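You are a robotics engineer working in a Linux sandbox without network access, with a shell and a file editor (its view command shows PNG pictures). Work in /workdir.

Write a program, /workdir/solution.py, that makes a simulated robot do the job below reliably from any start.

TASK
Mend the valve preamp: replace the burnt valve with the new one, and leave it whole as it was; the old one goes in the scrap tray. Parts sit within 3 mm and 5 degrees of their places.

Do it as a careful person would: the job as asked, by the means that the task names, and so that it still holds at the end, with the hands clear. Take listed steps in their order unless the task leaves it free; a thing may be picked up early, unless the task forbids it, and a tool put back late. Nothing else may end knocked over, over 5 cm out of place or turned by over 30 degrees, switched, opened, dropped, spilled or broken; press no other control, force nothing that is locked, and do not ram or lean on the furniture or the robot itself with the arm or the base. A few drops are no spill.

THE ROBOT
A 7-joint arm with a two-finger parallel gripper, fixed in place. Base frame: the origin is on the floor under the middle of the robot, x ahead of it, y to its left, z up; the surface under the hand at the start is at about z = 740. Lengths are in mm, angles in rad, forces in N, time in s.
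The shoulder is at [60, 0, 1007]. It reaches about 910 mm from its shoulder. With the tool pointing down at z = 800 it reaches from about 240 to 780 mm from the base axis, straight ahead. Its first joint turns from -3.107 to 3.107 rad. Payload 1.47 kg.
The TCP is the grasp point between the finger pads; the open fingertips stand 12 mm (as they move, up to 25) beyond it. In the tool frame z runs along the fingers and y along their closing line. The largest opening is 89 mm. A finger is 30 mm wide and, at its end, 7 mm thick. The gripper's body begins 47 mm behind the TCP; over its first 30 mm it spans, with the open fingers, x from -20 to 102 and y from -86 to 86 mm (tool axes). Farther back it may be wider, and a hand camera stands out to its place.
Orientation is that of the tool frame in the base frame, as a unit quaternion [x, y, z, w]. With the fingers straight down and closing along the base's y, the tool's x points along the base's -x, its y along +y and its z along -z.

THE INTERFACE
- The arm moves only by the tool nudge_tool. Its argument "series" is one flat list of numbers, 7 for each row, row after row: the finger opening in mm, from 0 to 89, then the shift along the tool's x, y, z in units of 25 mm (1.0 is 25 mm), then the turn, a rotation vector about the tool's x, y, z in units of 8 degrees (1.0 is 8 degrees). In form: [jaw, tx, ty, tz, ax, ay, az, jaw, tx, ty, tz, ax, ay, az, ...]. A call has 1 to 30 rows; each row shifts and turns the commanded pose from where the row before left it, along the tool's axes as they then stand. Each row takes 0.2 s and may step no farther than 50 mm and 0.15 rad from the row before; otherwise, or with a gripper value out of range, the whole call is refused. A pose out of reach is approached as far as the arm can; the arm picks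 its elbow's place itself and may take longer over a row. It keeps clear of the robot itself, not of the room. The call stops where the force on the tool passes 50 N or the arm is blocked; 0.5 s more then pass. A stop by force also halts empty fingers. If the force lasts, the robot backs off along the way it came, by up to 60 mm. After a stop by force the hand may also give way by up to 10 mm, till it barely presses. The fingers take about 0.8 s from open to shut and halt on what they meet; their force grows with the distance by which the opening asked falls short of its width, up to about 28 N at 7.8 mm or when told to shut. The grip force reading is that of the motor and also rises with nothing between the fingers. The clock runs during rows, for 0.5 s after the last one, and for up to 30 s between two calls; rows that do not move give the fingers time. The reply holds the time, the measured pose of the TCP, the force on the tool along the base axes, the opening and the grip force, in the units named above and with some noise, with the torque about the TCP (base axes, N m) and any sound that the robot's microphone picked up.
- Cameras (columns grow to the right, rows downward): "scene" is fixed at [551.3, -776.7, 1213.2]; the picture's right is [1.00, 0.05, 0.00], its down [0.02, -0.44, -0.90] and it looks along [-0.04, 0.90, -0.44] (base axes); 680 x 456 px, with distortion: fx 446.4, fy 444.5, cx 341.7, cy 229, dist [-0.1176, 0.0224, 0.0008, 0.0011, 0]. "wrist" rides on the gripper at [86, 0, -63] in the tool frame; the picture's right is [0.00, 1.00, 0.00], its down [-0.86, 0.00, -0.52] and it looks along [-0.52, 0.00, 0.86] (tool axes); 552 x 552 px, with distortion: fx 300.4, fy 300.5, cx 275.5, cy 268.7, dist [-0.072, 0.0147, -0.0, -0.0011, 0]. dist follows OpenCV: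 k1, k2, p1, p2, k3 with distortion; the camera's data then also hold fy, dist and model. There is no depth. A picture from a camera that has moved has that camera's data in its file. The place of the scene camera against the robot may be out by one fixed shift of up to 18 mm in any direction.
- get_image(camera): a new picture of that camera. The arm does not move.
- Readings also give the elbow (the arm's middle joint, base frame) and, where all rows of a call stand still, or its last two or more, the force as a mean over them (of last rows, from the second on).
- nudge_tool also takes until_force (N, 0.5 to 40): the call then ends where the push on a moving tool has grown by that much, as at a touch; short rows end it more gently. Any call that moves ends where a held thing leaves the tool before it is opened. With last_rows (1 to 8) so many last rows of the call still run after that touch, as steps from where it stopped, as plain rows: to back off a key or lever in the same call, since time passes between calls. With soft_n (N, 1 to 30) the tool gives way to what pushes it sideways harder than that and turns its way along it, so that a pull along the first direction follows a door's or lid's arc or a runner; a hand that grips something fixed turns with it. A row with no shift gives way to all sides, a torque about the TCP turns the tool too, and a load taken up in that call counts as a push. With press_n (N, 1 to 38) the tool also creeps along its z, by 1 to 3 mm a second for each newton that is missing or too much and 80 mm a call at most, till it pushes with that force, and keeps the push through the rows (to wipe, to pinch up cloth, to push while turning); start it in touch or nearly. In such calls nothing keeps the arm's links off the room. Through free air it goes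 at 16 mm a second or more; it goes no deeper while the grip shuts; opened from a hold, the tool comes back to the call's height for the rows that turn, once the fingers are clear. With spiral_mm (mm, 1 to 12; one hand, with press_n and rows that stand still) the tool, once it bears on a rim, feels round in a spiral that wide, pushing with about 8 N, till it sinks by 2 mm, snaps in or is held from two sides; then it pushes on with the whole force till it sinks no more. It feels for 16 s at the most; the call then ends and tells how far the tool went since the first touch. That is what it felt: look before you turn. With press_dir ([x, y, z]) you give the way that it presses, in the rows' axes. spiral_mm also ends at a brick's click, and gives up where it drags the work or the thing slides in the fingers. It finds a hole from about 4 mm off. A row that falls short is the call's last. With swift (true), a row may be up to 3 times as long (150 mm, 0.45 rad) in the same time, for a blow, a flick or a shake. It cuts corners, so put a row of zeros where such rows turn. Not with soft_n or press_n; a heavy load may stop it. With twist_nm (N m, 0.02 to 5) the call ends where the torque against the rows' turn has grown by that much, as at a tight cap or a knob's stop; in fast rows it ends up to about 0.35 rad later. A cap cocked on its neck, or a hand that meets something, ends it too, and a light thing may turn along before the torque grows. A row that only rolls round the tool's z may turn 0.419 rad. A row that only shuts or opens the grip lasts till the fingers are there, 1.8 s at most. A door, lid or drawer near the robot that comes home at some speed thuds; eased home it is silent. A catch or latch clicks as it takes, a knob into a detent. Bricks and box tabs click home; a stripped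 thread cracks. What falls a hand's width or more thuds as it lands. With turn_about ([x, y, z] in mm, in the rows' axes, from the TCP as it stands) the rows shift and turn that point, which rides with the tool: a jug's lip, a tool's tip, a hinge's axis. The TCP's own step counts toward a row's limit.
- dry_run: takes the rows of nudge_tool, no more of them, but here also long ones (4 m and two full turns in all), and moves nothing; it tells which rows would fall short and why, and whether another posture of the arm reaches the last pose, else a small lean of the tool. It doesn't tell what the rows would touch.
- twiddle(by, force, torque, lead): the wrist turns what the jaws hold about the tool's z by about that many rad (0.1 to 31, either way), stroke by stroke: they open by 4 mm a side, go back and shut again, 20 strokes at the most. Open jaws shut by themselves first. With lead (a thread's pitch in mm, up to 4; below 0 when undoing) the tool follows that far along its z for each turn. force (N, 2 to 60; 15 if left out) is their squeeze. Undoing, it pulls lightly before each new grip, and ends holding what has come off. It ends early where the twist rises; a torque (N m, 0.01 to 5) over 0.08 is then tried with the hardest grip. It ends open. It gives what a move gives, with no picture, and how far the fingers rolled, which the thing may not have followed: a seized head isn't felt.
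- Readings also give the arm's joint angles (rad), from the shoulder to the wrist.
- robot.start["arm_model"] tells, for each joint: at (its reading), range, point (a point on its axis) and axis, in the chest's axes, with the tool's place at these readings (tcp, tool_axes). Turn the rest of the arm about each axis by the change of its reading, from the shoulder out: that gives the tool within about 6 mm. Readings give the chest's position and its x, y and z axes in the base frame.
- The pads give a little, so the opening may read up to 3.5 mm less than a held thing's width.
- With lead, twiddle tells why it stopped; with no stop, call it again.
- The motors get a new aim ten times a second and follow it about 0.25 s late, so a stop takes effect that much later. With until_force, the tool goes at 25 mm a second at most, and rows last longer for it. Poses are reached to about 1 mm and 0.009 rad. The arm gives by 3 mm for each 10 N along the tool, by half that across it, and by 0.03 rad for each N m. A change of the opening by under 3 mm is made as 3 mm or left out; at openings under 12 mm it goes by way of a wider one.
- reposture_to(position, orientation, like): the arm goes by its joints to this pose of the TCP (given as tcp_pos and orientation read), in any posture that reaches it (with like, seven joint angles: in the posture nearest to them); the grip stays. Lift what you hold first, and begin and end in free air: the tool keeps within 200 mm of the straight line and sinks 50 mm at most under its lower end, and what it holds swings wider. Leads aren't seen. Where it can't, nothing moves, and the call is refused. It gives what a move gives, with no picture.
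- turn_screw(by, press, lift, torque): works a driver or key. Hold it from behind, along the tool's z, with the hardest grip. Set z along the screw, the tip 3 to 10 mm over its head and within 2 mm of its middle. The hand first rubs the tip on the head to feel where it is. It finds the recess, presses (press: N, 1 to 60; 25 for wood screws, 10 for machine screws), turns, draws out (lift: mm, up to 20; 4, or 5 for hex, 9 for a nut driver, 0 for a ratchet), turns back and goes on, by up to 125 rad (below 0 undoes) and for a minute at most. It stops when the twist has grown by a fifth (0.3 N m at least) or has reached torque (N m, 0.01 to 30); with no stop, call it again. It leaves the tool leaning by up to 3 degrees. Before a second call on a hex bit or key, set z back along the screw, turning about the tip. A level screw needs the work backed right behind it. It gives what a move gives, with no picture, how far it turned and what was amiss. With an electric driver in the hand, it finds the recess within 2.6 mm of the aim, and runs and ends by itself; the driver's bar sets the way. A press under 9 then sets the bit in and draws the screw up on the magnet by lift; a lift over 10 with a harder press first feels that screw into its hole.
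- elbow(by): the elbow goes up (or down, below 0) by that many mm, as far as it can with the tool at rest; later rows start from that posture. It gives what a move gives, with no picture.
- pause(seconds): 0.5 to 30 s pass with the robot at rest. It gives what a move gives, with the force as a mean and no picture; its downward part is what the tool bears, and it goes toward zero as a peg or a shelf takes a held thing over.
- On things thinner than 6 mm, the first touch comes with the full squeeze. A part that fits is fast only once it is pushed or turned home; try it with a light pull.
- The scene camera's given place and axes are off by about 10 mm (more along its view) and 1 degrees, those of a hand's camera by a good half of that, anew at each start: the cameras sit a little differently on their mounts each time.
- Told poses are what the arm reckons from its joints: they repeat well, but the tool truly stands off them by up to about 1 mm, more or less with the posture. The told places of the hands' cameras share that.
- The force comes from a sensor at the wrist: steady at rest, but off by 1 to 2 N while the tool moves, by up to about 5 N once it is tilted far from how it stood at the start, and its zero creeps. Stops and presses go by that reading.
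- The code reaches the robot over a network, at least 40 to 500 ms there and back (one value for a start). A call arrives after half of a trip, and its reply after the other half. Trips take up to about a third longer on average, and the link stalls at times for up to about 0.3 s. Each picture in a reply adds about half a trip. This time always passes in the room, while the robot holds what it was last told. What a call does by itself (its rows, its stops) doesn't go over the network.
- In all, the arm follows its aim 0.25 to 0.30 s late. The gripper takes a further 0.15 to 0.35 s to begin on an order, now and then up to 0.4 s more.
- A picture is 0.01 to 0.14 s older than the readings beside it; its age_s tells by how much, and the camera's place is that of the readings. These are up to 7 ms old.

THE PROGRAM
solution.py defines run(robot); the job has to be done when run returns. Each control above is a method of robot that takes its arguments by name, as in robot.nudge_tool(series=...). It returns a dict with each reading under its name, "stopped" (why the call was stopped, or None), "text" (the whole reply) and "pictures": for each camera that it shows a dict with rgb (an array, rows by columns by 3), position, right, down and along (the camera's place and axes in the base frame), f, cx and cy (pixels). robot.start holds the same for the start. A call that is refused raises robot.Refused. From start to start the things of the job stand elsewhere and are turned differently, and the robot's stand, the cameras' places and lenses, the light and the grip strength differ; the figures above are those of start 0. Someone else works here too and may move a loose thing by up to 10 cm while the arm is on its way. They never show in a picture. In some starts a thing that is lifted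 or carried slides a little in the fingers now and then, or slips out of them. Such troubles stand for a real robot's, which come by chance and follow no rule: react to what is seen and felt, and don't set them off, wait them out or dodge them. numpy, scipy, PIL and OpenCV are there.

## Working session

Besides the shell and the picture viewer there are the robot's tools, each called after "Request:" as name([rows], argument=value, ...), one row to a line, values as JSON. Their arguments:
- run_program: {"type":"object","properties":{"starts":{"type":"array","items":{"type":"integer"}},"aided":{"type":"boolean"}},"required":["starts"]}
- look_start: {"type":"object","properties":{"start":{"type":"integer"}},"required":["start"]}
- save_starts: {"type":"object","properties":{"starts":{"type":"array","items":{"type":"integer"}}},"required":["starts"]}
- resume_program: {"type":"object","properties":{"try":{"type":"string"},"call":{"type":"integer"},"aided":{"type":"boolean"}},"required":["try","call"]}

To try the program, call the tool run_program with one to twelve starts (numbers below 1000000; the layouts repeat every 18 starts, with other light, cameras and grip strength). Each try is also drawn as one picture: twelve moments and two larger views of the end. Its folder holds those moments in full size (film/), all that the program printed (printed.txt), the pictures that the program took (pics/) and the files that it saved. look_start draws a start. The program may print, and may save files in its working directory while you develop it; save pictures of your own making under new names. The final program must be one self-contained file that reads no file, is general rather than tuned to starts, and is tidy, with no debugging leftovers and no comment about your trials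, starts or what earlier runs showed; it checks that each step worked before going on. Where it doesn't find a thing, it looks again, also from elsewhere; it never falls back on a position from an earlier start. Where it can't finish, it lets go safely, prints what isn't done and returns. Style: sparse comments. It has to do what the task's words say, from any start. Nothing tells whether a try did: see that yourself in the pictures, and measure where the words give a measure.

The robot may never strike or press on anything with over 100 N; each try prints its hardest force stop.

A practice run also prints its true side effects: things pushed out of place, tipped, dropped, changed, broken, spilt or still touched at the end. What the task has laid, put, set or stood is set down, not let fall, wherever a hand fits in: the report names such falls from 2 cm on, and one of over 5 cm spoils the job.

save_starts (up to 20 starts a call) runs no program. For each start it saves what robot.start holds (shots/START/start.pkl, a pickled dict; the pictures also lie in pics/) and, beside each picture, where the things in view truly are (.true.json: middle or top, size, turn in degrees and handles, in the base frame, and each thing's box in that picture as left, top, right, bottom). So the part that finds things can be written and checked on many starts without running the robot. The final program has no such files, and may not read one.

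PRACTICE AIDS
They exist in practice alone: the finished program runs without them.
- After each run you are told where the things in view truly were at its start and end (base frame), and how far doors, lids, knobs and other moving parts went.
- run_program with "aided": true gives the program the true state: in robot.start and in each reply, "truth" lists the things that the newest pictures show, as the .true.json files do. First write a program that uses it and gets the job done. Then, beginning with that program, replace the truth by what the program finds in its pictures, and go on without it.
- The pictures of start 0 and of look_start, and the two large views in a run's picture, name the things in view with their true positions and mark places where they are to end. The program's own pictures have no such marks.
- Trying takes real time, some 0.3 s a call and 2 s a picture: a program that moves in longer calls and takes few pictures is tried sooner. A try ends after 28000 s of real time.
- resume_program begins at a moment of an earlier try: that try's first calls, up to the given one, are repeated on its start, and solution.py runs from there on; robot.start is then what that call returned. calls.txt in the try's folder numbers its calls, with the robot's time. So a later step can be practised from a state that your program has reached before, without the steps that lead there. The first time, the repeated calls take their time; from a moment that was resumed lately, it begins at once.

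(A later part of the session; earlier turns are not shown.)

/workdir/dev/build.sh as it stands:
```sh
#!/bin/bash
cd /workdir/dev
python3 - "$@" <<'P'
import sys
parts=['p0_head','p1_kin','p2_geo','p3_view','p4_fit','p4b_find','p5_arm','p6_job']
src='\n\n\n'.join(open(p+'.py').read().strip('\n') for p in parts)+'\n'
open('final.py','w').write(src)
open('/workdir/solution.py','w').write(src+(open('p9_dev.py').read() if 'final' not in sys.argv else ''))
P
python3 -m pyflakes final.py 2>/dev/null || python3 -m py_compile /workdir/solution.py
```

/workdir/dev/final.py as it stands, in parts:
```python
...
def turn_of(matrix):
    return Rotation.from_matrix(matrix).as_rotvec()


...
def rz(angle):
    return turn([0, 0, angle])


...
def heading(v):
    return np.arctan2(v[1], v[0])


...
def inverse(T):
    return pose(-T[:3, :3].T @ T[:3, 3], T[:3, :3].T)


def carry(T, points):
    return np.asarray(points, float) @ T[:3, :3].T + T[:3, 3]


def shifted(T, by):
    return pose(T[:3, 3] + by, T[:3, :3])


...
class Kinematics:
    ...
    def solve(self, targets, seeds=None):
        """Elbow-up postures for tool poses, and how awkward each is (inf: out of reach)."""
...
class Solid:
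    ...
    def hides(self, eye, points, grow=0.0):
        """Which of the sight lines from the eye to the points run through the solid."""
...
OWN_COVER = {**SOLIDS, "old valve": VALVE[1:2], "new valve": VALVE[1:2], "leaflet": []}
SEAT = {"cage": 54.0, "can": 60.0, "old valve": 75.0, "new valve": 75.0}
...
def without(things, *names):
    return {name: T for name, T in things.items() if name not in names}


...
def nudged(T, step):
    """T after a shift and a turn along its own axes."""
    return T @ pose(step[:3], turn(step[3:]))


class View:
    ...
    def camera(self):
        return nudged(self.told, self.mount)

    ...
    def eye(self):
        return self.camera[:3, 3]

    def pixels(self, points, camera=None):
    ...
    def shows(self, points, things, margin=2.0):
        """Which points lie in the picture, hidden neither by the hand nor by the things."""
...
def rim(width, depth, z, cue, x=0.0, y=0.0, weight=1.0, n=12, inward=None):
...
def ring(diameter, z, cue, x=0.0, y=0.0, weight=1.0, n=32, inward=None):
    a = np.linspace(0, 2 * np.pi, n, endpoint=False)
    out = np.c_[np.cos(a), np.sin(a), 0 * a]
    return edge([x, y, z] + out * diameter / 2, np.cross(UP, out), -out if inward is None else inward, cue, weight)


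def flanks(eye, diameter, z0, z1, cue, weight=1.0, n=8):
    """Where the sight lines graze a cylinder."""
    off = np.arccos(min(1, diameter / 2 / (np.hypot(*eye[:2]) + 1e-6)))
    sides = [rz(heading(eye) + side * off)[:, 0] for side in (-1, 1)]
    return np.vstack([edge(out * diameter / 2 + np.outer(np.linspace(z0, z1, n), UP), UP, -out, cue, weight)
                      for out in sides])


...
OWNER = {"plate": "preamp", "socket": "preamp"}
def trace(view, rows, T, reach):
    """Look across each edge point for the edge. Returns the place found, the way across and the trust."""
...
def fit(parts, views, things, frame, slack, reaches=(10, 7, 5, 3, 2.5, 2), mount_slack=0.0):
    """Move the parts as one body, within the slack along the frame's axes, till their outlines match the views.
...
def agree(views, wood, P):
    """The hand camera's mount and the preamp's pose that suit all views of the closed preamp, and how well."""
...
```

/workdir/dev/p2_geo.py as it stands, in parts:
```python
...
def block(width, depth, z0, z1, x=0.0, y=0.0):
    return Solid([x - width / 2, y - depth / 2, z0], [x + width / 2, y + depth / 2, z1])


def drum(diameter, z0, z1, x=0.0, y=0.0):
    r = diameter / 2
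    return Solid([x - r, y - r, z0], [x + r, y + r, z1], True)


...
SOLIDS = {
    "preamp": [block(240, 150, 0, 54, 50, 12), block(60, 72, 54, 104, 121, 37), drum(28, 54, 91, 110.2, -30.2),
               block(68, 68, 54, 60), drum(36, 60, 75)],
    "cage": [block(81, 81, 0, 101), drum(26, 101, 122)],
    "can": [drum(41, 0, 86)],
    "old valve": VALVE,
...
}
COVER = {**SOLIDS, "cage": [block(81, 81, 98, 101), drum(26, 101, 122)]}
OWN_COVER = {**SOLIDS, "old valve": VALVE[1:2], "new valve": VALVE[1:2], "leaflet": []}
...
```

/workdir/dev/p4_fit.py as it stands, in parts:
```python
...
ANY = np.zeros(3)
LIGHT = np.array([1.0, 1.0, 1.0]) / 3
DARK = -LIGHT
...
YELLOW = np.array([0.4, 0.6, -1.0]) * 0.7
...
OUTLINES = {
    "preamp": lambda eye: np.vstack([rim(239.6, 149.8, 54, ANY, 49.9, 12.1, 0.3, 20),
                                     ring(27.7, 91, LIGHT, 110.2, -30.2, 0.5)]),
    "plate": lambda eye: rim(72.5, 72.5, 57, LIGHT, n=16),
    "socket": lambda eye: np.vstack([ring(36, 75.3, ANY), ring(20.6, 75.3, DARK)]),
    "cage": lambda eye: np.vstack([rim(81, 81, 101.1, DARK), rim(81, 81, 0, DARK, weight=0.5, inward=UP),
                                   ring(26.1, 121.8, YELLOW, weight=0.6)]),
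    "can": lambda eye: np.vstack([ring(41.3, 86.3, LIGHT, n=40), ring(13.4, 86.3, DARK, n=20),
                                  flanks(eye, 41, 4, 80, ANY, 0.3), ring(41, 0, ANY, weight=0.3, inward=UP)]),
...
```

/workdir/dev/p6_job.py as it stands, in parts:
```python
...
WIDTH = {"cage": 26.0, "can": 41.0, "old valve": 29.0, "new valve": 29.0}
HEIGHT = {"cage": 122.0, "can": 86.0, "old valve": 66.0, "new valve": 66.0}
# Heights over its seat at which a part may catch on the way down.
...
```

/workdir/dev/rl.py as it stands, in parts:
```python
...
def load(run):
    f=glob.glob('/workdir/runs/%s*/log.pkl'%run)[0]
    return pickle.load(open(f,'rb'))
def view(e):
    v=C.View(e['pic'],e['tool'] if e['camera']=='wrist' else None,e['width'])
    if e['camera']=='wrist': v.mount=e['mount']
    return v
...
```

View /workdir/m.png

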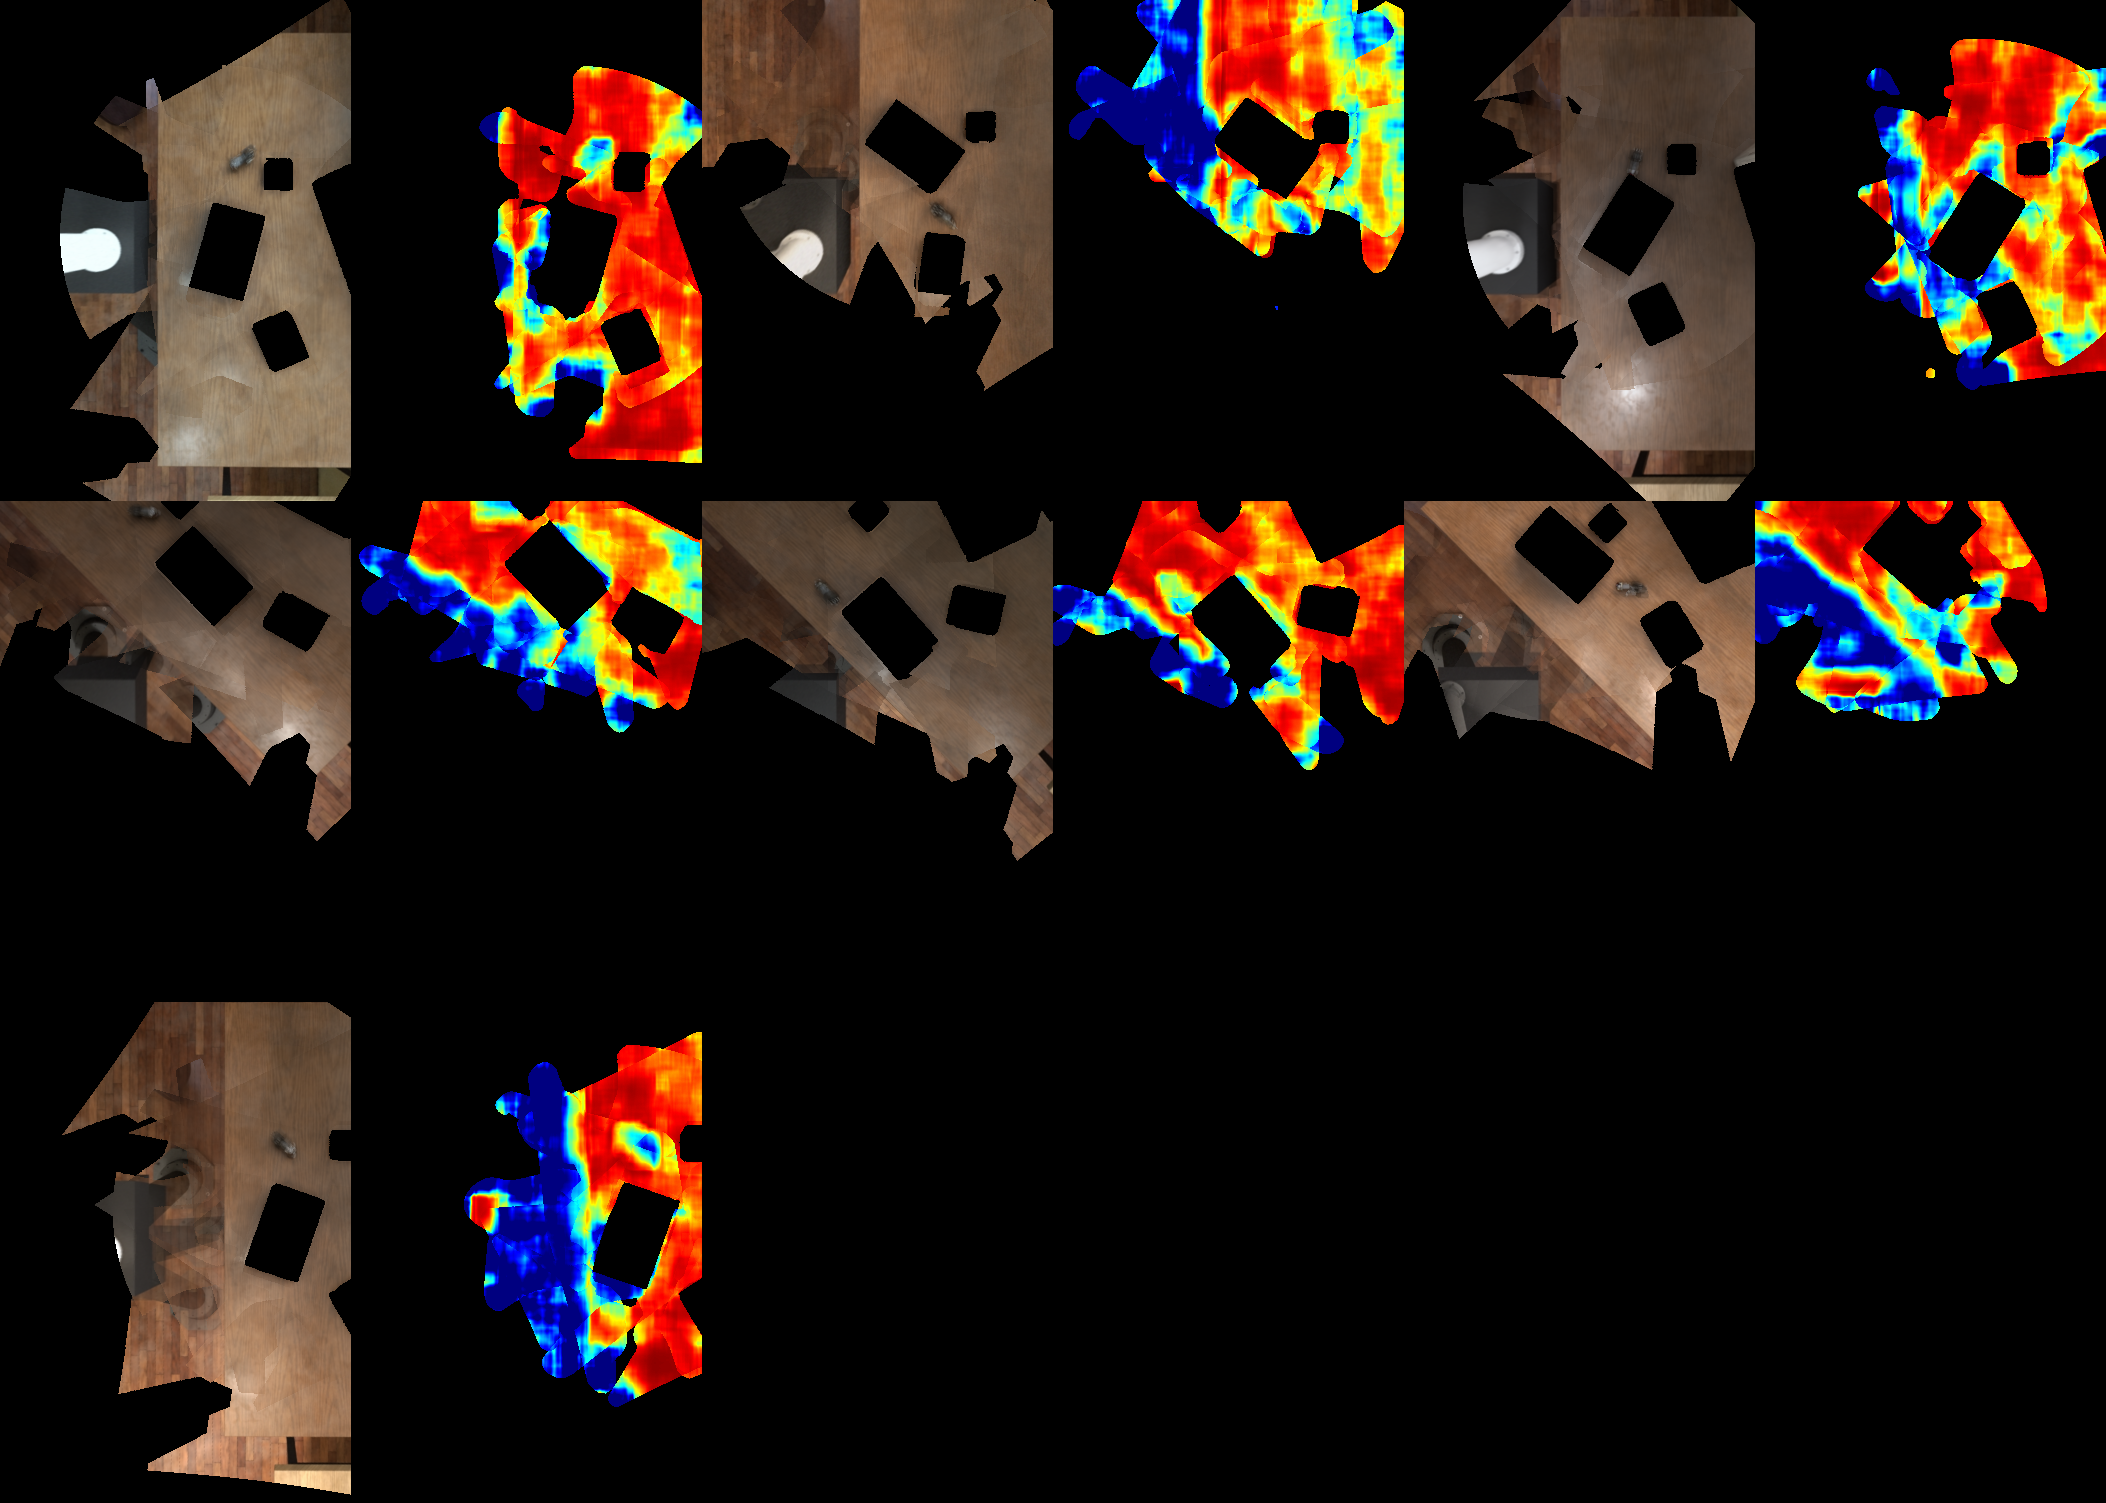

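```bash
cd /workdir/dev; cat > t14.py <<'E'
from rl import *
RUNS=['016_start0']+['017_start%d'%k for k in (2,3,4,6)]
def parts_of(e,P):
    inside=[o for o,w in e['at'].items() if w=='preamp']
    parts={'preamp':P}
    if 'cage' in inside:
        if 'cage' in e['fast']: parts['cage']=C.shifted(P,54*C.UP)
    else:
        parts['plate']=P
        if not inside: parts['socket']=P
        if 'can' in e['fast']: parts['can']=C.shifted(P,60*C.UP)
    return parts
def scen(e):
    t=C.without(e['things'],'preamp')
    if e['held']: t[e['held']]=e['tool']@e['in_hand']
    return t
if __name__=='__main__':
  for run in RUNS:
    L=load(run); e0=next(e for e in L if 'inspect_lying' in e['stack']); P=e0['things']['preamp']; print(run,P[:3,3])
    for i,e in enumerate(L):
        if i<4: continue
        v=view(e); v.mount=e0['mount']
        if np.linalg.norm(v.eye[:2]-P[:2,3])>200: continue
        if i<7: e=dict(e,things=e0['things'])
        parts=parts_of(e,P); out=[]
        for sl in ([3,3,.7,0,0,.04],[3,3,0,0,0,.04]):
            M,s=C.fit(parts,[v],scen(e),P,sl,(12,8,5,3,2.5,2)); d=(M@P-P)[:3,3]
            R=C.rz(C.heading(v.camera[:3,2])); out.append('%.2f %s %5.1f'%(s,R.T@d,np.degrees(C.turn_of(M[:3,:3])[2])))
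        print('  %2d %-26s %-9s %-10s'%(i,'+'.join(parts),e['held'],[s for s in e['stack'] if s not in('g','call','picture','look')][-1]),' | '.join(out))
E
python3 t14.py
```

```text
016_start0 [444.43  46.25 740.  ]
   4 preamp+cage                None      calibrate  0.89 [-0.03  0.07 -0.02]  -0.1 | 0.89 [-0.04  0.07  0.  ]  -0.1
   5 preamp+cage                None      calibrate  0.87 [0.09 0.04 0.01]  -0.1 | 0.87 [0.09 0.04 0.  ]  -0.1
   6 preamp+cage                None      calibrate  0.93 [-0.05 -0.06  0.02]   0.0 | 0.93 [-0.06 -0.05  0.  ]   0.0
  10 preamp+cage                None      pick       0.89 [ 0.12  0.42 -0.01]  -0.0 | 0.90 [0.11 0.41 0.  ]  -0.0
  12 preamp+plate+can           None      pick       0.95 [0.64 0.28 1.43]   0.4 | 0.64 [0.63 0.16 0.  ]   0.1
  14 preamp+plate               None      pick       0.76 [ 1.06 -0.38 -0.35]  -0.1 | 0.74 [ 0.76 -0.48  0.  ]  -0.0
  15 preamp+plate               None      relocate   0.66 [ 0.04 -0.39 -0.18]  -0.6 | 0.69 [ 0.14 -0.45  0.  ]  -0.6
  16 preamp+plate               None      pick       0.77 [ 1.15 -0.55 -0.26]  -0.1 | 0.77 [ 0.92 -0.64  0.  ]  -0.1
  18 preamp+plate+socket        None      read_stripe 0.00 [0. 0. 0.]   0.0 | 0.00 [0. 0. 0.]   0.0
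  19 preamp+plate+socket        None      pick       0.00 [0. 0. 0.]   0.0 | 0.00 [0. 0. 0.]   0.0
  20 preamp+plate+socket        new valve hover      0.87 [1.09 0.14 0.11]   0.1 | 0.87 [1.13 0.16 0.  ]   0.1
  21 preamp+plate               None      read_stripe 0.76 [ 1.04 -1.14 -0.27]  -0.4 | 0.78 [ 0.91 -1.04  0.  ]  -0.4
  22 preamp+plate               None      relocate   0.60 [-1.39 -0.2  -0.08]  -0.3 | 0.60 [-1.4 -0.2  0. ]  -0.3
  23 preamp+plate               None      read_stripe 0.77 [ 1.25 -1.04 -0.23]  -0.5 | 0.75 [ 1.13 -0.85  0.  ]  -0.5
  25 preamp+plate               can       hover      0.90 [-0.03  0.18 -0.09]  -0.0 | 0.89 [-0.05  0.18  0.  ]  -0.0
  27 preamp+plate+can           cage      hover      0.67 [0.76 0.27 0.02]   0.1 | 0.68 [0.76 0.26 0.  ]   0.1
  28 preamp                     None      relocate   0.95 [-0.31  0.76  0.03]  -0.0 | 0.95 [-0.31  0.76  0.  ]  -0.0
  29 preamp                     None      relocate   0.93 [0.39 0.65 0.04]  -0.0 | 0.93 [0.38 0.67 0.  ]  -0.0
  30 preamp                     None      relocate   0.94 [0.07 0.67 0.02]   0.0 | 0.93 [0.08 0.67 0.  ]   0.0
017_start2 [448.66 127.15 740.  ]
   4 preamp+cage                None      calibrate  0.93 [ 0.09 -0.14 -0.18]   0.0 | 0.93 [ 0.01 -0.1   0.  ]   0.1
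   5 preamp+cage                None      calibrate  0.81 [-0.21 -0.03  0.19]  -0.0 | 0.81 [-0.09 -0.03  0.  ]  -0.0
   6 preamp+cage                None      calibrate  0.89 [0.01 0.05 0.04]  -0.0 | 0.89 [0.02 0.05 0.  ]  -0.0
   8 preamp+cage                None      inspect_lying 0.92 [-0.58  0.21 -0.  ]  -0.1 | 0.92 [-0.58  0.21  0.  ]  -0.1
  14 preamp+cage                None      pick       0.80 [-0.18  0.02  0.29]   0.0 | 0.81 [-0.03  0.07  0.  ]   0.1
  16 preamp+plate+can           None      pick       0.86 [ 0.38 -0.24  1.52]   0.2 | 0.69 [ 1.61 -0.48  0.  ]   0.1
  18 preamp+plate               None      pick       0.73 [ 0.58 -0.1   0.4 ]   0.1 | 0.71 [ 1.05 -0.04  0.  ]   0.1
  20 preamp+plate+socket        None      read_stripe 1.00 [-0.12  0.01 -0.  ]   0.1 | 1.00 [-0.12  0.01  0.  ]   0.1
  23 preamp+plate+socket        None      read_stripe 1.00 [-0.23 -0.01 -0.  ]   0.0 | 1.00 [-0.23 -0.01  0.  ]   0.0
  26 preamp+plate+socket        None      read_stripe 1.00 [-0.25 -0.02 -0.  ]   0.0 | 1.00 [-0.25 -0.02  0.  ]   0.0
  29 preamp+plate+socket        None      read_stripe 1.00 [-0.35 -0.03 -0.  ]  -0.0 | 1.00 [-0.35 -0.03  0.  ]  -0.0
  32 preamp+plate+socket        None      read_stripe 1.00 [ 0.18 -0.61  0.04]  -0.1 | 1.00 [ 0.14 -0.62  0.  ]  -0.1
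  34 preamp+plate+socket        new valve hover      0.89 [ 0.83 -0.33  0.05]   0.0 | 0.89 [ 0.84 -0.33  0.  ]   0.0
  35 preamp+plate               None      read_stripe 0.78 [ 1.16 -0.89 -0.3 ]  -0.3 | 0.78 [ 1.   -0.65  0.  ]  -0.3
  36 preamp+plate               None      pick       0.86 [ 0.62 -0.53  0.1 ]   0.0 | 0.87 [ 0.64 -0.54  0.  ]  -0.0
  37 preamp+plate+socket        new valve hover      0.91 [ 0.65 -0.31  0.42]   0.1 | 0.88 [ 0.78 -0.37  0.  ]   0.0
  38 preamp+plate               None      read_stripe 0.78 [ 1.34 -0.34 -0.2 ]  -0.3 | 0.77 [ 1.23 -0.14  0.  ]  -0.3
  40 preamp+plate               can       hover      0.94 [ 0.2  -0.3   0.04]  -0.1 | 0.94 [ 0.22 -0.31  0.  ]  -0.1
  42 preamp+plate+can           cage      hover      0.82 [ 0.09 -0.3   0.13]   0.0 | 0.81 [ 0.15 -0.36  0.  ]   0.0
017_start3 [326.64 554.22 740.  ]
   4 preamp+cage                None      calibrate  0.76 [ 0.06 -0.   -0.02]  -0.1 | 0.76 [0.05 0.   0.  ]  -0.1
   5 preamp+cage                None      calibrate  0.91 [-0.24 -0.06  0.18]   0.1 | 0.91 [-0.13 -0.07  0.  ]   0.1
   6 preamp+cage                None      calibrate  0.90 [-0.02  0.02  0.04]   0.0 | 0.90 [-0.    0.03  0.  ]   0.0
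  12 preamp+cage                new valve hover      0.00 [0. 0. 0.]   0.0 | 0.00 [0. 0. 0.]   0.0
  13 preamp+cage                None      pick       0.70 [ 0.05 -0.14  0.18]   0.1 | 0.69 [ 0.16 -0.21  0.  ]   0.1
  15 preamp+plate+can           None      pick       0.67 [ 1.85 -0.46  0.84]  -0.0 | 0.67 [ 2.55 -0.51  0.  ]  -0.2
  17 preamp+plate               None      pick       0.80 [ 2.05  1.11 -0.51]  -0.1 | 0.77 [1.54 1.07 0.  ]   0.0
  20 preamp+plate+socket        None      read_stripe 0.82 [ 0.72 -1.2   0.06]  -0.1 | 0.82 [ 0.77 -1.27  0.  ]  -0.1
  21 preamp+plate+socket        None      read_stripe 0.94 [0.01 2.08 0.2 ]  -0.4 | 0.94 [0.11 2.2  0.  ]  -0.4
  22 preamp+plate+socket        None      pick       0.89 [ 0.29 -0.63  0.05]  -0.2 | 0.98 [ 0.33 -0.67  0.  ]  -0.3
  23 preamp+plate+socket        new valve hover      0.00 [0. 0. 0.]   0.0 | 0.00 [0. 0. 0.]   0.0
  25 preamp+plate+socket        None      pick       0.00 [0. 0. 0.]   0.0 | 0.00 [0. 0. 0.]   0.0
  26 preamp+plate+socket        new valve hover      0.93 [ 1.05 -0.22  0.  ]   0.1 | 0.94 [ 1.06 -0.22  0.  ]   0.1
  27 preamp+plate               None      read_stripe 0.96 [0.8  0.1  0.17]  -0.4 | 0.96 [0.89 0.07 0.  ]  -0.4
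  29 preamp+plate               can       hover      0.88 [-0.18  0.16  0.17]   0.1 | 0.90 [-0.16  0.16  0.  ]   0.1
  31 preamp+plate+can           cage      hover      0.79 [ 0.15 -0.04  0.13]   0.3 | 0.78 [ 0.2  -0.03  0.  ]   0.3
  32 preamp+plate+can           cage      hover      0.82 [0.01 0.05 0.13]   0.2 | 0.82 [0.07 0.04 0.  ]   0.2
017_start4 [279.23 405.62 740.  ]
   4 preamp+cage                None      calibrate  0.76 [ 0.24 -0.08 -0.24]  -0.0 | 0.77 [ 0.11 -0.03  0.  ]  -0.0
   5 preamp+cage                None      calibrate  0.83 [-0.27  0.05  0.07]  -0.0 | 0.83 [-0.24  0.05  0.  ]  -0.0
   6 preamp+cage                None      calibrate  0.94 [-0.01  0.05  0.05]   0.0 | 0.94 [-0.    0.06  0.  ]   0.0
   7 preamp+cage                None      inspect_lying 1.00 [ 0.16 -0.64 -0.02]  -0.1 | 1.00 [ 0.16 -0.65  0.  ]  -0.1
   8 preamp+cage                None      pick       0.94 [-2.16  1.08 -0.18]   0.1 | 0.90 [-2.26  1.1   0.  ]   0.1
  10 preamp+cage                None      pick       0.85 [ 0.26  0.4  -0.05]   0.0 | 0.85 [0.23 0.4  0.  ]   0.0
  12 preamp+plate+can           None      pick       0.87 [ 0.9  -0.26  1.5 ]   0.2 | 0.75 [ 1.97 -0.48  0.  ]  -0.1
  14 preamp+plate               None      pick       0.97 [ 1.26  0.29 -0.08]   0.1 | 0.97 [1.16 0.28 0.  ]   0.2
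  18 preamp+plate+socket        new valve hover      0.81 [ 0.9  -0.09 -0.06]   0.1 | 0.81 [ 0.88 -0.1   0.  ]   0.1
  19 preamp+plate               None      read_stripe 0.98 [ 0.99 -0.2   0.23]  -0.4 | 0.98 [ 1.12 -0.21  0.  ]  -0.4
  21 preamp+plate               can       hover      0.72 [-0.53 -0.5   0.03]  -0.4 | 0.72 [-0.55 -0.52  0.  ]  -0.4
  23 preamp+plate+can           cage      hover      0.67 [1.55 0.8  0.05]   1.0 | 0.67 [1.54 0.81 0.  ]   1.0
017_start6 [617.74 109.92 740.  ]
   4 preamp+cage                None      calibrate  0.91 [0.02 0.03 0.12]  -0.1 | 0.91 [0.07 0.03 0.  ]  -0.1
   5 preamp+cage                None      calibrate  0.86 [-0.06 -0.15  0.06]   0.1 | 0.86 [-0.04 -0.14  0.  ]   0.1
   6 preamp+cage                None      calibrate  0.94 [-0.03  0.03 -0.08]  -0.0 | 0.94 [-0.05  0.03  0.  ]  -0.0
  10 preamp+cage                None      pick       0.81 [0.18 0.01 0.28]  -0.0 | 0.81 [0.42 0.12 0.  ]   0.0
  12 preamp+plate+can           None      pick       0.92 [1.03 0.1  1.39]   0.3 | 0.65 [ 1.04 -0.16  0.  ]  -0.0
  14 preamp+plate               None      pick       0.88 [0.64 0.44 0.79]  -0.1 | 0.87 [1.47 0.04 0.  ]  -0.0
  18 preamp+plate+socket        None      read_stripe 0.00 [0. 0. 0.]   0.0 | 0.00 [0. 0. 0.]   0.0
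  20 preamp+plate+socket        new valve hover      0.00 [0. 0. 0.]   0.0 | 0.00 [0. 0. 0.]   0.0
  22 preamp+plate+socket        None      pick       0.00 [0. 0. 0.]   0.0 | 0.00 [0. 0. 0.]   0.0
  23 preamp+plate+socket        new valve hover      0.89 [ 1.48  0.54 -0.45]  -0.2 | 0.89 [1.1  0.43 0.  ]  -0.4
  24 preamp+plate               None      read_stripe 0.96 [0.78 0.03 0.33]  -0.6 | 0.97 [0.94 0.08 0.  ]  -0.6
  25 preamp+plate               None      pick       0.77 [0.73 1.04 0.3 ]   0.4 | 0.76 [0.87 0.97 0.  ]   0.4
  26 preamp+plate+socket        new valve hover      0.72 [ 0.92 -0.    0.14]  -0.1 | 0.71 [ 0.97 -0.01  0.  ]  -0.1
  27 preamp+plate               None      read_stripe 0.97 [0.91 0.2  0.34]  -0.5 | 0.97 [1.07 0.25 0.  ]  -0.5
  29 preamp+plate               can       hover      0.93 [-0.06 -0.38 -0.17]  -0.2 | 0.91 [-0.11 -0.39  0.  ]  -0.2
  31 preamp+plate+can           cage      hover      0.79 [0.38 0.19 0.27]   0.1 | 0.79 [0.49 0.2  0.  ]   0.2
```

```bash
cd /workdir/dev; cat > t15.py <<'E'
from rl import *
from t14 import parts_of,scen
import sys
RUNS=sys.argv[1:] or ['016_start0']+['017_start%d'%k for k in (1,2,3,4,5,6)]
D0=dict(cw=239.6,cd=149.8,cz=54,cx=49.9,cy=12.1,kd=27.7,kz=91,kx=110.2,ky=-30.2,pw=72.5,pz=57,sd=36,sz=75.3,hd=20.6,rw=81,rz=155.1,bw=81,nd=26.1,nz=175.8,ad=41.3,az=146.3,ah=13.4,af=41,grow=0.)
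K=list(D0)
def rows_of(name,d,eye):
    g=dict(zip(K,d)); G=lambda *k:[g[x] for x in k]
    if name=='preamp': return np.vstack([C.rim(*G('cw','cd','cz'),C.ANY,*G('cx','cy'),0.3,20),C.ring(*G('kd','kz'),C.LIGHT,*G('kx','ky'),0.5)])
    if name=='plate': return C.rim(*G('pw','pw','pz'),C.LIGHT,n=16)
    if name=='socket': return np.vstack([C.ring(*G('sd','sz'),C.ANY),C.ring(*G('hd','sz'),C.DARK)])
    if name=='cage': return np.vstack([C.rim(*G('rw','rw','rz'),C.DARK),C.rim(*G('bw','bw','cz'),C.DARK,weight=.5,inward=C.UP),C.ring(*G('nd','nz'),C.YELLOW,weight=.6)])
    if name=='can': return np.vstack([C.ring(*G('ad','az'),C.LIGHT,n=40),C.ring(*G('ah','az'),C.DARK,n=20),C.flanks(eye,g['af'],64,140,C.ANY,.3)])
obs=[];runs=[]
for run in RUNS:
    L=load(run); e0=next(e for e in L if 'inspect_lying' in e['stack']); P=e0['things']['preamp']; runs.append([e0['mount'].copy(),P.copy(),np.zeros(10),run])
    for i,e in enumerate(L):
        if i<1: continue
        if i<7: e=dict(e,things=e0['things'])
        v=view(e); v.mount=e0['mount']
        if np.linalg.norm(v.eye[:2]-P[:2,3])>420: continue
        obs.append(dict(r=len(runs)-1,v=v,e=e,x=np.zeros(6),i=i))
d=np.array([D0[k] for k in K],float)
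SR=np.array([6,6,9,.015,.015,.015,5,5,.4,.05]); SV=np.array([.3,.3,.3,.001,.001,.001])
def geo(o,d,xr,xv):
    m,P,_,_=runs[o['r']]; T=C.nudged(P,np.r_[xr[6:9],0,0,xr[9]]); cam=C.nudged(o['v'].told,m+xr[:6]+xv)
    return T,cam
for reach in (5,4,3,2.5,2,2):
    n=len(d)+10*len(runs)+6*len(obs); Js=[];rs=[];ws=[]
    for k,o in enumerate(obs):
        v=o['v']; xr=runs[o['r']][2]; T,cam=geo(o,d,xr,o['x']); v.mount=runs[o['r']][0]+xr[:6]+o['x']; eye=C.carry(C.inverse(T),v.eye)
        names=list(parts_of(o['e'],T)); sel=[]
        for nm in names:
            rows=rows_of(nm,d,eye); th={**scen(o['e']),'preamp':T}; own=C.OWNER.get(nm,nm)
            s=v.shows(C.carry(T,rows[:,:3]),C.without(th,own)); off=C.SEAT.get(nm,0)*C.UP
            for so in C.OWN_COVER[own]: s&=~so.hides(eye-off,rows[:,:3]-off,-1.5)
            sel.append(s)
        get=lambda d:np.vstack([rows_of(nm,d,eye)[s] for nm,s in zip(names,sel)])
        rows=get(d)
        if len(rows)<20: continue
        uv,ac,tr=C.trace(v,rows,T,reach); sgn=np.sign(rows[:,9:12]@[1,1,0])
        def res(d,xr,xv,pts=None):
            T,cam=geo(o,d,xr,xv); return ((v.pixels(C.carry(T,get(d)[:,:3] if pts is None else pts),cam)-uv)*ac).sum(1)-d[-1]*sgn
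        r=res(d,xr,o['x']); J=np.zeros((len(r),n)); pts=rows[:,:3]
        for j in range(len(d)): J[:,j]=(res(d+.01*np.eye(len(d))[j],xr,o['x'])-r)/.01*2
        for j in range(10): J[:,len(d)+10*o['r']+j]=(res(d,xr+1e-3*SR*np.eye(10)[j],o['x'],pts)-r)/1e-3
        for j in range(6): J[:,len(d)+10*len(runs)+6*k+j]=(res(d,xr,o['x']+1e-2*SV*np.eye(6)[j],pts)-r)/1e-2
        Js.append(J);rs.append(r);ws.append(tr)
    J=np.vstack(Js);r=np.concatenate(rs);tr=np.concatenate(ws)
    x0=np.r_[(d-[D0[k] for k in K])/2,np.concatenate([x[2]/SR for x in runs]),np.concatenate([o['x']/SV for o in obs])]; st=np.zeros(n)
    for sc in reach*np.array([.6,.4,.3]):
        w=tr/(1+((r+J@st)/sc)**2)**2/.5**2; H=J.T@(J*w[:,None])+np.eye(n); st=-np.linalg.solve(H,J.T@(w*r)+x0)
    d+=st[:len(d)]*2
    for j,x in enumerate(runs): x[2]+=st[len(d)+10*j:][:10]*SR
    for k,o in enumerate(obs): o['x']+=st[len(d)+10*len(runs)+6*k:][:6]*SV
    print(reach,len(r),np.median(np.abs(r+J@st)))
sd=np.sqrt(np.diag(np.linalg.inv(H)))[:len(d)]*2
print(' '.join('%s %.2f(%.2f)'%z for z in zip(K,d,sd)))
for m,P,x,run in runs: print(run,x[:3],np.degrees(x[3:6]),'P',x[6:9],np.degrees(x[9]).round(2))
print('view rms',np.std([o['x'][:3] for o in obs],0),np.degrees(np.std([o['x'][3:] for o in obs],0)))
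E
time python3 t15.py
```

```text
5 15242 0.2700712838092919
4 15406 0.2540479722973148
3 15398 0.24321981155519556
2.5 15408 0.23685570383718646
2 15408 0.22750211439830662
2 15398 0.22884601372089014
cw 239.63(0.08) cd 149.30(0.05) cz 52.98(0.19) cx 49.91(0.03) cy 12.12(0.02) kd 27.57(0.04) kz 89.97(0.19) kx 110.05(0.04) ky -30.02(0.03) pw 70.94(0.05) pz 56.85(0.19) sd 35.87(0.05) sz 75.29(0.19) hd 20.35(0.06) rw 81.27(0.06) rz 153.52(0.20) bw 81.00(2.00) nd 26.26(0.04) nz 173.80(0.20) ad 40.98(0.06) az 147.02(0.20) ah 13.49(0.06) af 41.20(0.09) grow 0.04(0.03)
016_start0 [ 0.22 -1.79  1.39] [-0.23 -0.02  0.09] P [ 0.04 -0.16 -0.28] -0.12
017_start1 [ 0.23 -1.68  1.45] [-0.11 -0.08 -0.12] P [ 0.53 -0.08  0.13] -0.05
017_start2 [-0.08 -1.    1.2 ] [-0.1   0.01  0.02] P [-0.03  0.15  0.25] -0.04
017_start3 [ 0.25 -2.1   1.24] [-0.36 -0.07  0.08] P [0.02 0.13 0.07] -0.17
017_start4 [ 0.06 -2.11  1.32] [-0.27 -0.01 -0.01] P [ 0.11  0.05 -0.35] -0.03
017_start5 [-0.16 -2.19  1.21] [-0.31  0.05 -0.05] P [-0.07  0.04 -0.13] -0.03
017_start6 [-0.08 -1.52  1.11] [-0.24  0.    0.06] P [-0.02 -0.06  0.11] -0.15
view rms [0.12 0.15 0.12] [0.02 0.02 0.02]
real	0m29.785s
user	0m35.065s
sys	0m2.835s
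```

```bash
cd /workdir; python3 - <<'E'
p='dev/p4_fit.py'; s=open(p).read()
s=s.replace("rim(239.6, 149.8, 54, ANY, 49.9, 12.1, 0.3, 20)","rim(239.6, 149.3, 53, ANY, 50, 12.1, 0.3, 20)").replace("ring(27.7, 91, LIGHT, 110.2, -30.2, 0.5)","ring(27.6, 90, LIGHT, 110, -30, 0.5)")
s=s.replace("rim(72.5, 72.5, 57, LIGHT, n=16)","rim(71, 71, 56.9, LIGHT, n=16)").replace("ring(36, 75.3, ANY), ring(20.6, 75.3, DARK)","ring(35.9, 75.3, ANY), ring(20.4, 75.3, DARK)")
s=s.replace("rim(81, 81, 101.1, DARK)","rim(81.3, 81.3, 99.5, DARK)").replace("ring(26.1, 121.8, YELLOW","ring(26.3, 119.8, YELLOW")
s=s.replace("ring(41.3, 86.3, LIGHT, n=40), ring(13.4, 86.3, DARK, n=20)","ring(41, 87, LIGHT, n=40), ring(13.5, 87, DARK, n=20)")
open(p,'w').write(s)
p='dev/p2_geo.py'; s=open(p).read()
s=s.replace("block(240, 150, 0, 54, 50, 12), block(60, 72, 54, 104, 121, 37), drum(28, 54, 91, 110.2, -30.2),\n               block(68, 68, 54, 60), drum(36, 60, 75)]","block(240, 150, 0, 53, 50, 12), block(60, 72, 53, 104, 121, 37), drum(28, 53, 90, 110, -30),\n               block(66, 66, 53, 60), drum(36, 60, 75)]")
s=s.replace("[block(81, 81, 0, 101), drum(26, 101, 122)]","[block(81, 81, 0, 99.5), drum(26, 99.5, 120)]").replace("[block(81, 81, 98, 101), drum(26, 101, 122)]","[block(81, 81, 97, 99.5), drum(26, 99.5, 120)]").replace("drum(41, 0, 86)","drum(41, 0, 87)")
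open(p,'w').write(s)
p='dev/p6_job.py'; s=open(p).read()
s=s.replace('"can": 86.0, "old','"can": 87.0, "old')
open(p,'w').write(s)
E
dev/build.sh; cd dev; cat >> rl.py <<'E'
def recal(run):
    L=load(run); n=next(i for i,e in enumerate(L) if 'inspect_lying' in e['stack']); k=max(i for i in range(n) if 'calibrate' in L[i]['stack'])
    s,m,P=C.agree([view(e) for e in L[1:k+1]],L[n]['wood'],L[n]['things']['preamp'])
    for e in L: e['mount']=m
    return L,P,s
def step_of(e): return [s for s in e['stack'] if s not in('g','call','picture','look')][-1]
E
cat > t16.py <<'E'
from rl import *
from t14 import parts_of,scen
RUNS=['016_start0']+['017_start%d'%k for k in (1,2,3,4,5,6)]
A={};OV=[];OH=[];OT=[];OL=[]
for run in RUNS:
    L,P,s=recal(run); print(run,'%.2f'%s,P[:3,3])
    for i,e in enumerate(L):
        if i<7: continue
        v=view(e)
        if 'holder' in e['things'] and np.linalg.norm(v.eye-e['things']['holder'][:3,3])<400:
            T=e['things']['holder'].copy(); T[2,3]=740
            M,s=C.fit({'holder':T},[v],C.without(scen(e),'holder'),T,[3,3,.7,0,0,.04],(12,8,5,3,2.5,2))
            if s>.8: A.setdefault('holder z',[]).append([(M@T)[2,3]-740,s])
        if step_of(e) not in('pick','hover','read_stripe') or np.linalg.norm(v.eye[:2]-P[:2,3])>160: continue
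        if e['at']['new valve']=='preamp' and 'new valve' not in e['fast'] or e['at']['old valve']=='preamp' and e['at']['can']=='table':
            OV.append((v,P,e))
        parts=parts_of(e,P)
        M,s=C.fit(parts,[v],scen(e),P,[3,3,.7,0,0,.04],(12,8,5,3,2.5,2)); d=(M@P-P)[:3,3]
        if s>0: A.setdefault(('+'.join(parts),e['held'],step_of(e)),[]).append([*C.rz(C.heading(v.camera[:3,2])).T@d,np.degrees(C.turn_of(M[:3,:3])[2]),s])
for k,a in A.items(): print(k,len(a),np.mean(a,0),np.std(a,0),np.min(a,0)[-1].round(2))
E
python3 t16.py
```

```text
016_start0 0.88 [444.33  46.23 740.  ]
017_start1 0.82 [348.71 333.99 740.  ]
017_start2 0.80 [448.7  127.15 740.  ]
017_start3 0.83 [326.67 554.22 740.  ]
017_start4 0.83 [279.21 405.49 740.  ]
017_start5 0.85 [192.21 612.41 740.  ]
017_start6 0.92 [617.77 109.89 740.  ]
holder z 52 [-0.25  1.  ] [0.24 0.01] 0.96
('preamp+cage', None, 'pick') 7 [0.06 0.1  0.18 0.03 0.81] [0.15 0.19 0.11 0.03 0.05] 0.7
('preamp+plate+can', None, 'pick') 5 [-0.21 -0.12  0.19 -0.08  0.97] [0.23 0.24 0.25 0.02 0.01] 0.95
('preamp+plate', None, 'pick') 8 [-0.14  0.08  0.13  0.05  0.84] [0.31 0.55 0.31 0.07 0.06] 0.75
('preamp+plate+socket', 'new valve', 'hover') 7 [-0.05 -0.    0.02  0.05  0.9 ] [0.2  0.15 0.19 0.1  0.04] 0.83
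('preamp+plate', None, 'read_stripe') 8 [-0.17  0.02  0.12  0.01  0.94] [0.23 0.25 0.27 0.07 0.02] 0.91
('preamp+plate', 'can', 'hover') 5 [-0.33  0.11 -0.01  0.01  0.96] [0.14 0.42 0.12 0.2  0.03] 0.91
('preamp+plate+can', 'cage', 'hover') 6 [-0.06  0.06  0.09  0.13  0.82] [0.48 0.32 0.11 0.26 0.07] 0.67
('preamp+plate+socket', None, 'read_stripe') 6 [0.12 0.02 0.08 0.   0.94] [0.16 0.3  0.15 0.1  0.11] 0.71
```

```bash
cd /workdir; grep -E 'follow|picture' runs/017_start1/printed.txt | sed -n '13,36p' | cut -c1-170; rm -f m.png; python3 dev/rl.py 017_start1 4 0.9 11 14 17 20; python3 - <<'E'
import cv2
a=cv2.imread('/workdir/m.png'); cv2.imwrite('/workdir/m.png',cv2.convertScaleAbs(a,alpha=1.8))
E
```

```text
      [53] picture #11
   follow() share 0.70 (first 0.58) moved [ 2.  -1.1 -8.9] rot [ 0.5  0.8 -0.2] middle [ 90.5 491.  837.3] | truth [90.0, 493.0, 846.0] yaw -37.0 tilt 0 [0.8s]
      [62] picture #12
   follow() share 0.67 (first 0.67) moved [-0.1 -0.2 -0.2] rot [0.  0.  0.1] middle [ 89.  493.7 845.7] | truth [88.0, 496.0, 854.0] yaw -37.0 tilt 1 [0.9s]
      [72] picture #13
   follow() share 0.59 (first 0.59) moved [ 0.3 -0.2  0.1] rot [-0.  -0.1 -0.1] middle [ 88.7 494.2 846.3] | truth [88.0, 497.0, 855.0] yaw -37.0 tilt 1 [0.8s]
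      [83] picture #14
   follow() share 0.68 (first 0.68) moved [-0.1 -0.   0.1] rot [ 0.   0.1 -0. ] middle [ 88.6 494.3 846.3] | truth [88.0, 497.0, 855.0] yaw -37.0 tilt 1 [0.7s]
      [91] picture #15
   follow() share 0.62 (first 0.62) moved [-0.1  0.4  0.1] rot [-0.  -0.1 -0.1] middle [ 89.1 494.4 845.8] | truth [88.0, 497.0, 854.0] yaw -37.0 tilt 1 [0.9s]
      [102] picture #16
   follow() share 0.63 (first 0.63) moved [-0.  -0.1  0. ] rot [-0. -0.  0.] middle [ 89.  493.7 845.7] | truth [88.0, 496.0, 854.0] yaw -37.0 tilt 1 [0.8s]
      [113] picture #17
   follow() share 0.68 (first 0.57) moved [ 8.2 -4.4  2.7] rot [-2.4 -4.3 -0. ] middle [ 90.9 490.2 848.4] | truth [88.0, 496.0, 855.0] yaw -37.0 tilt 1 [0.7s]
      [124] picture #18
   follow() share 0.61 (first 0.61) moved [ 0.2 -0.3 -0.2] rot [-0.1 -0.1 -0.1] middle [ 88.9 494.1 846. ] | truth [86.0, 500.0, 853.0] yaw -37.0 tilt 4 [0.8s]
      [131] picture #19
   follow() share 0.63 (first 0.63) moved [0.  0.3 0.3] rot [0.1 0.1 0. ] middle [ 88.7 494.2 846.2] | truth [86.0, 500.0, 853.0] yaw -37.0 tilt 4 [0.8s]
      [142] picture #20
   follow() share 0.61 (first 0.61) moved [-0.2 -0.  -0.1] rot [0. 0. 0.] middle [ 88.8 494.7 846.4] | truth [86.0, 500.0, 853.0] yaw -37.0 tilt 4 [0.8s]
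      [149] picture #21
   follow() share 0.65 (first 0.65) moved [-0.3  0.4  0.1] rot [ 0.1  0.1 -0.1] middle [ 88.1 494.4 846. ] | truth [86.0, 500.0, 853.0] yaw -37.0 tilt 4 [0.8s]
      [160] picture #22
   follow() share 0.73 (first 0.59) moved [-7.5  4.2 -4.1] rot [2.4 4.3 0.1] middle [ 87.9 497.  842.2] | truth [86.0, 499.0, 852.0] yaw -37.0 tilt 4 [0.7s]
```

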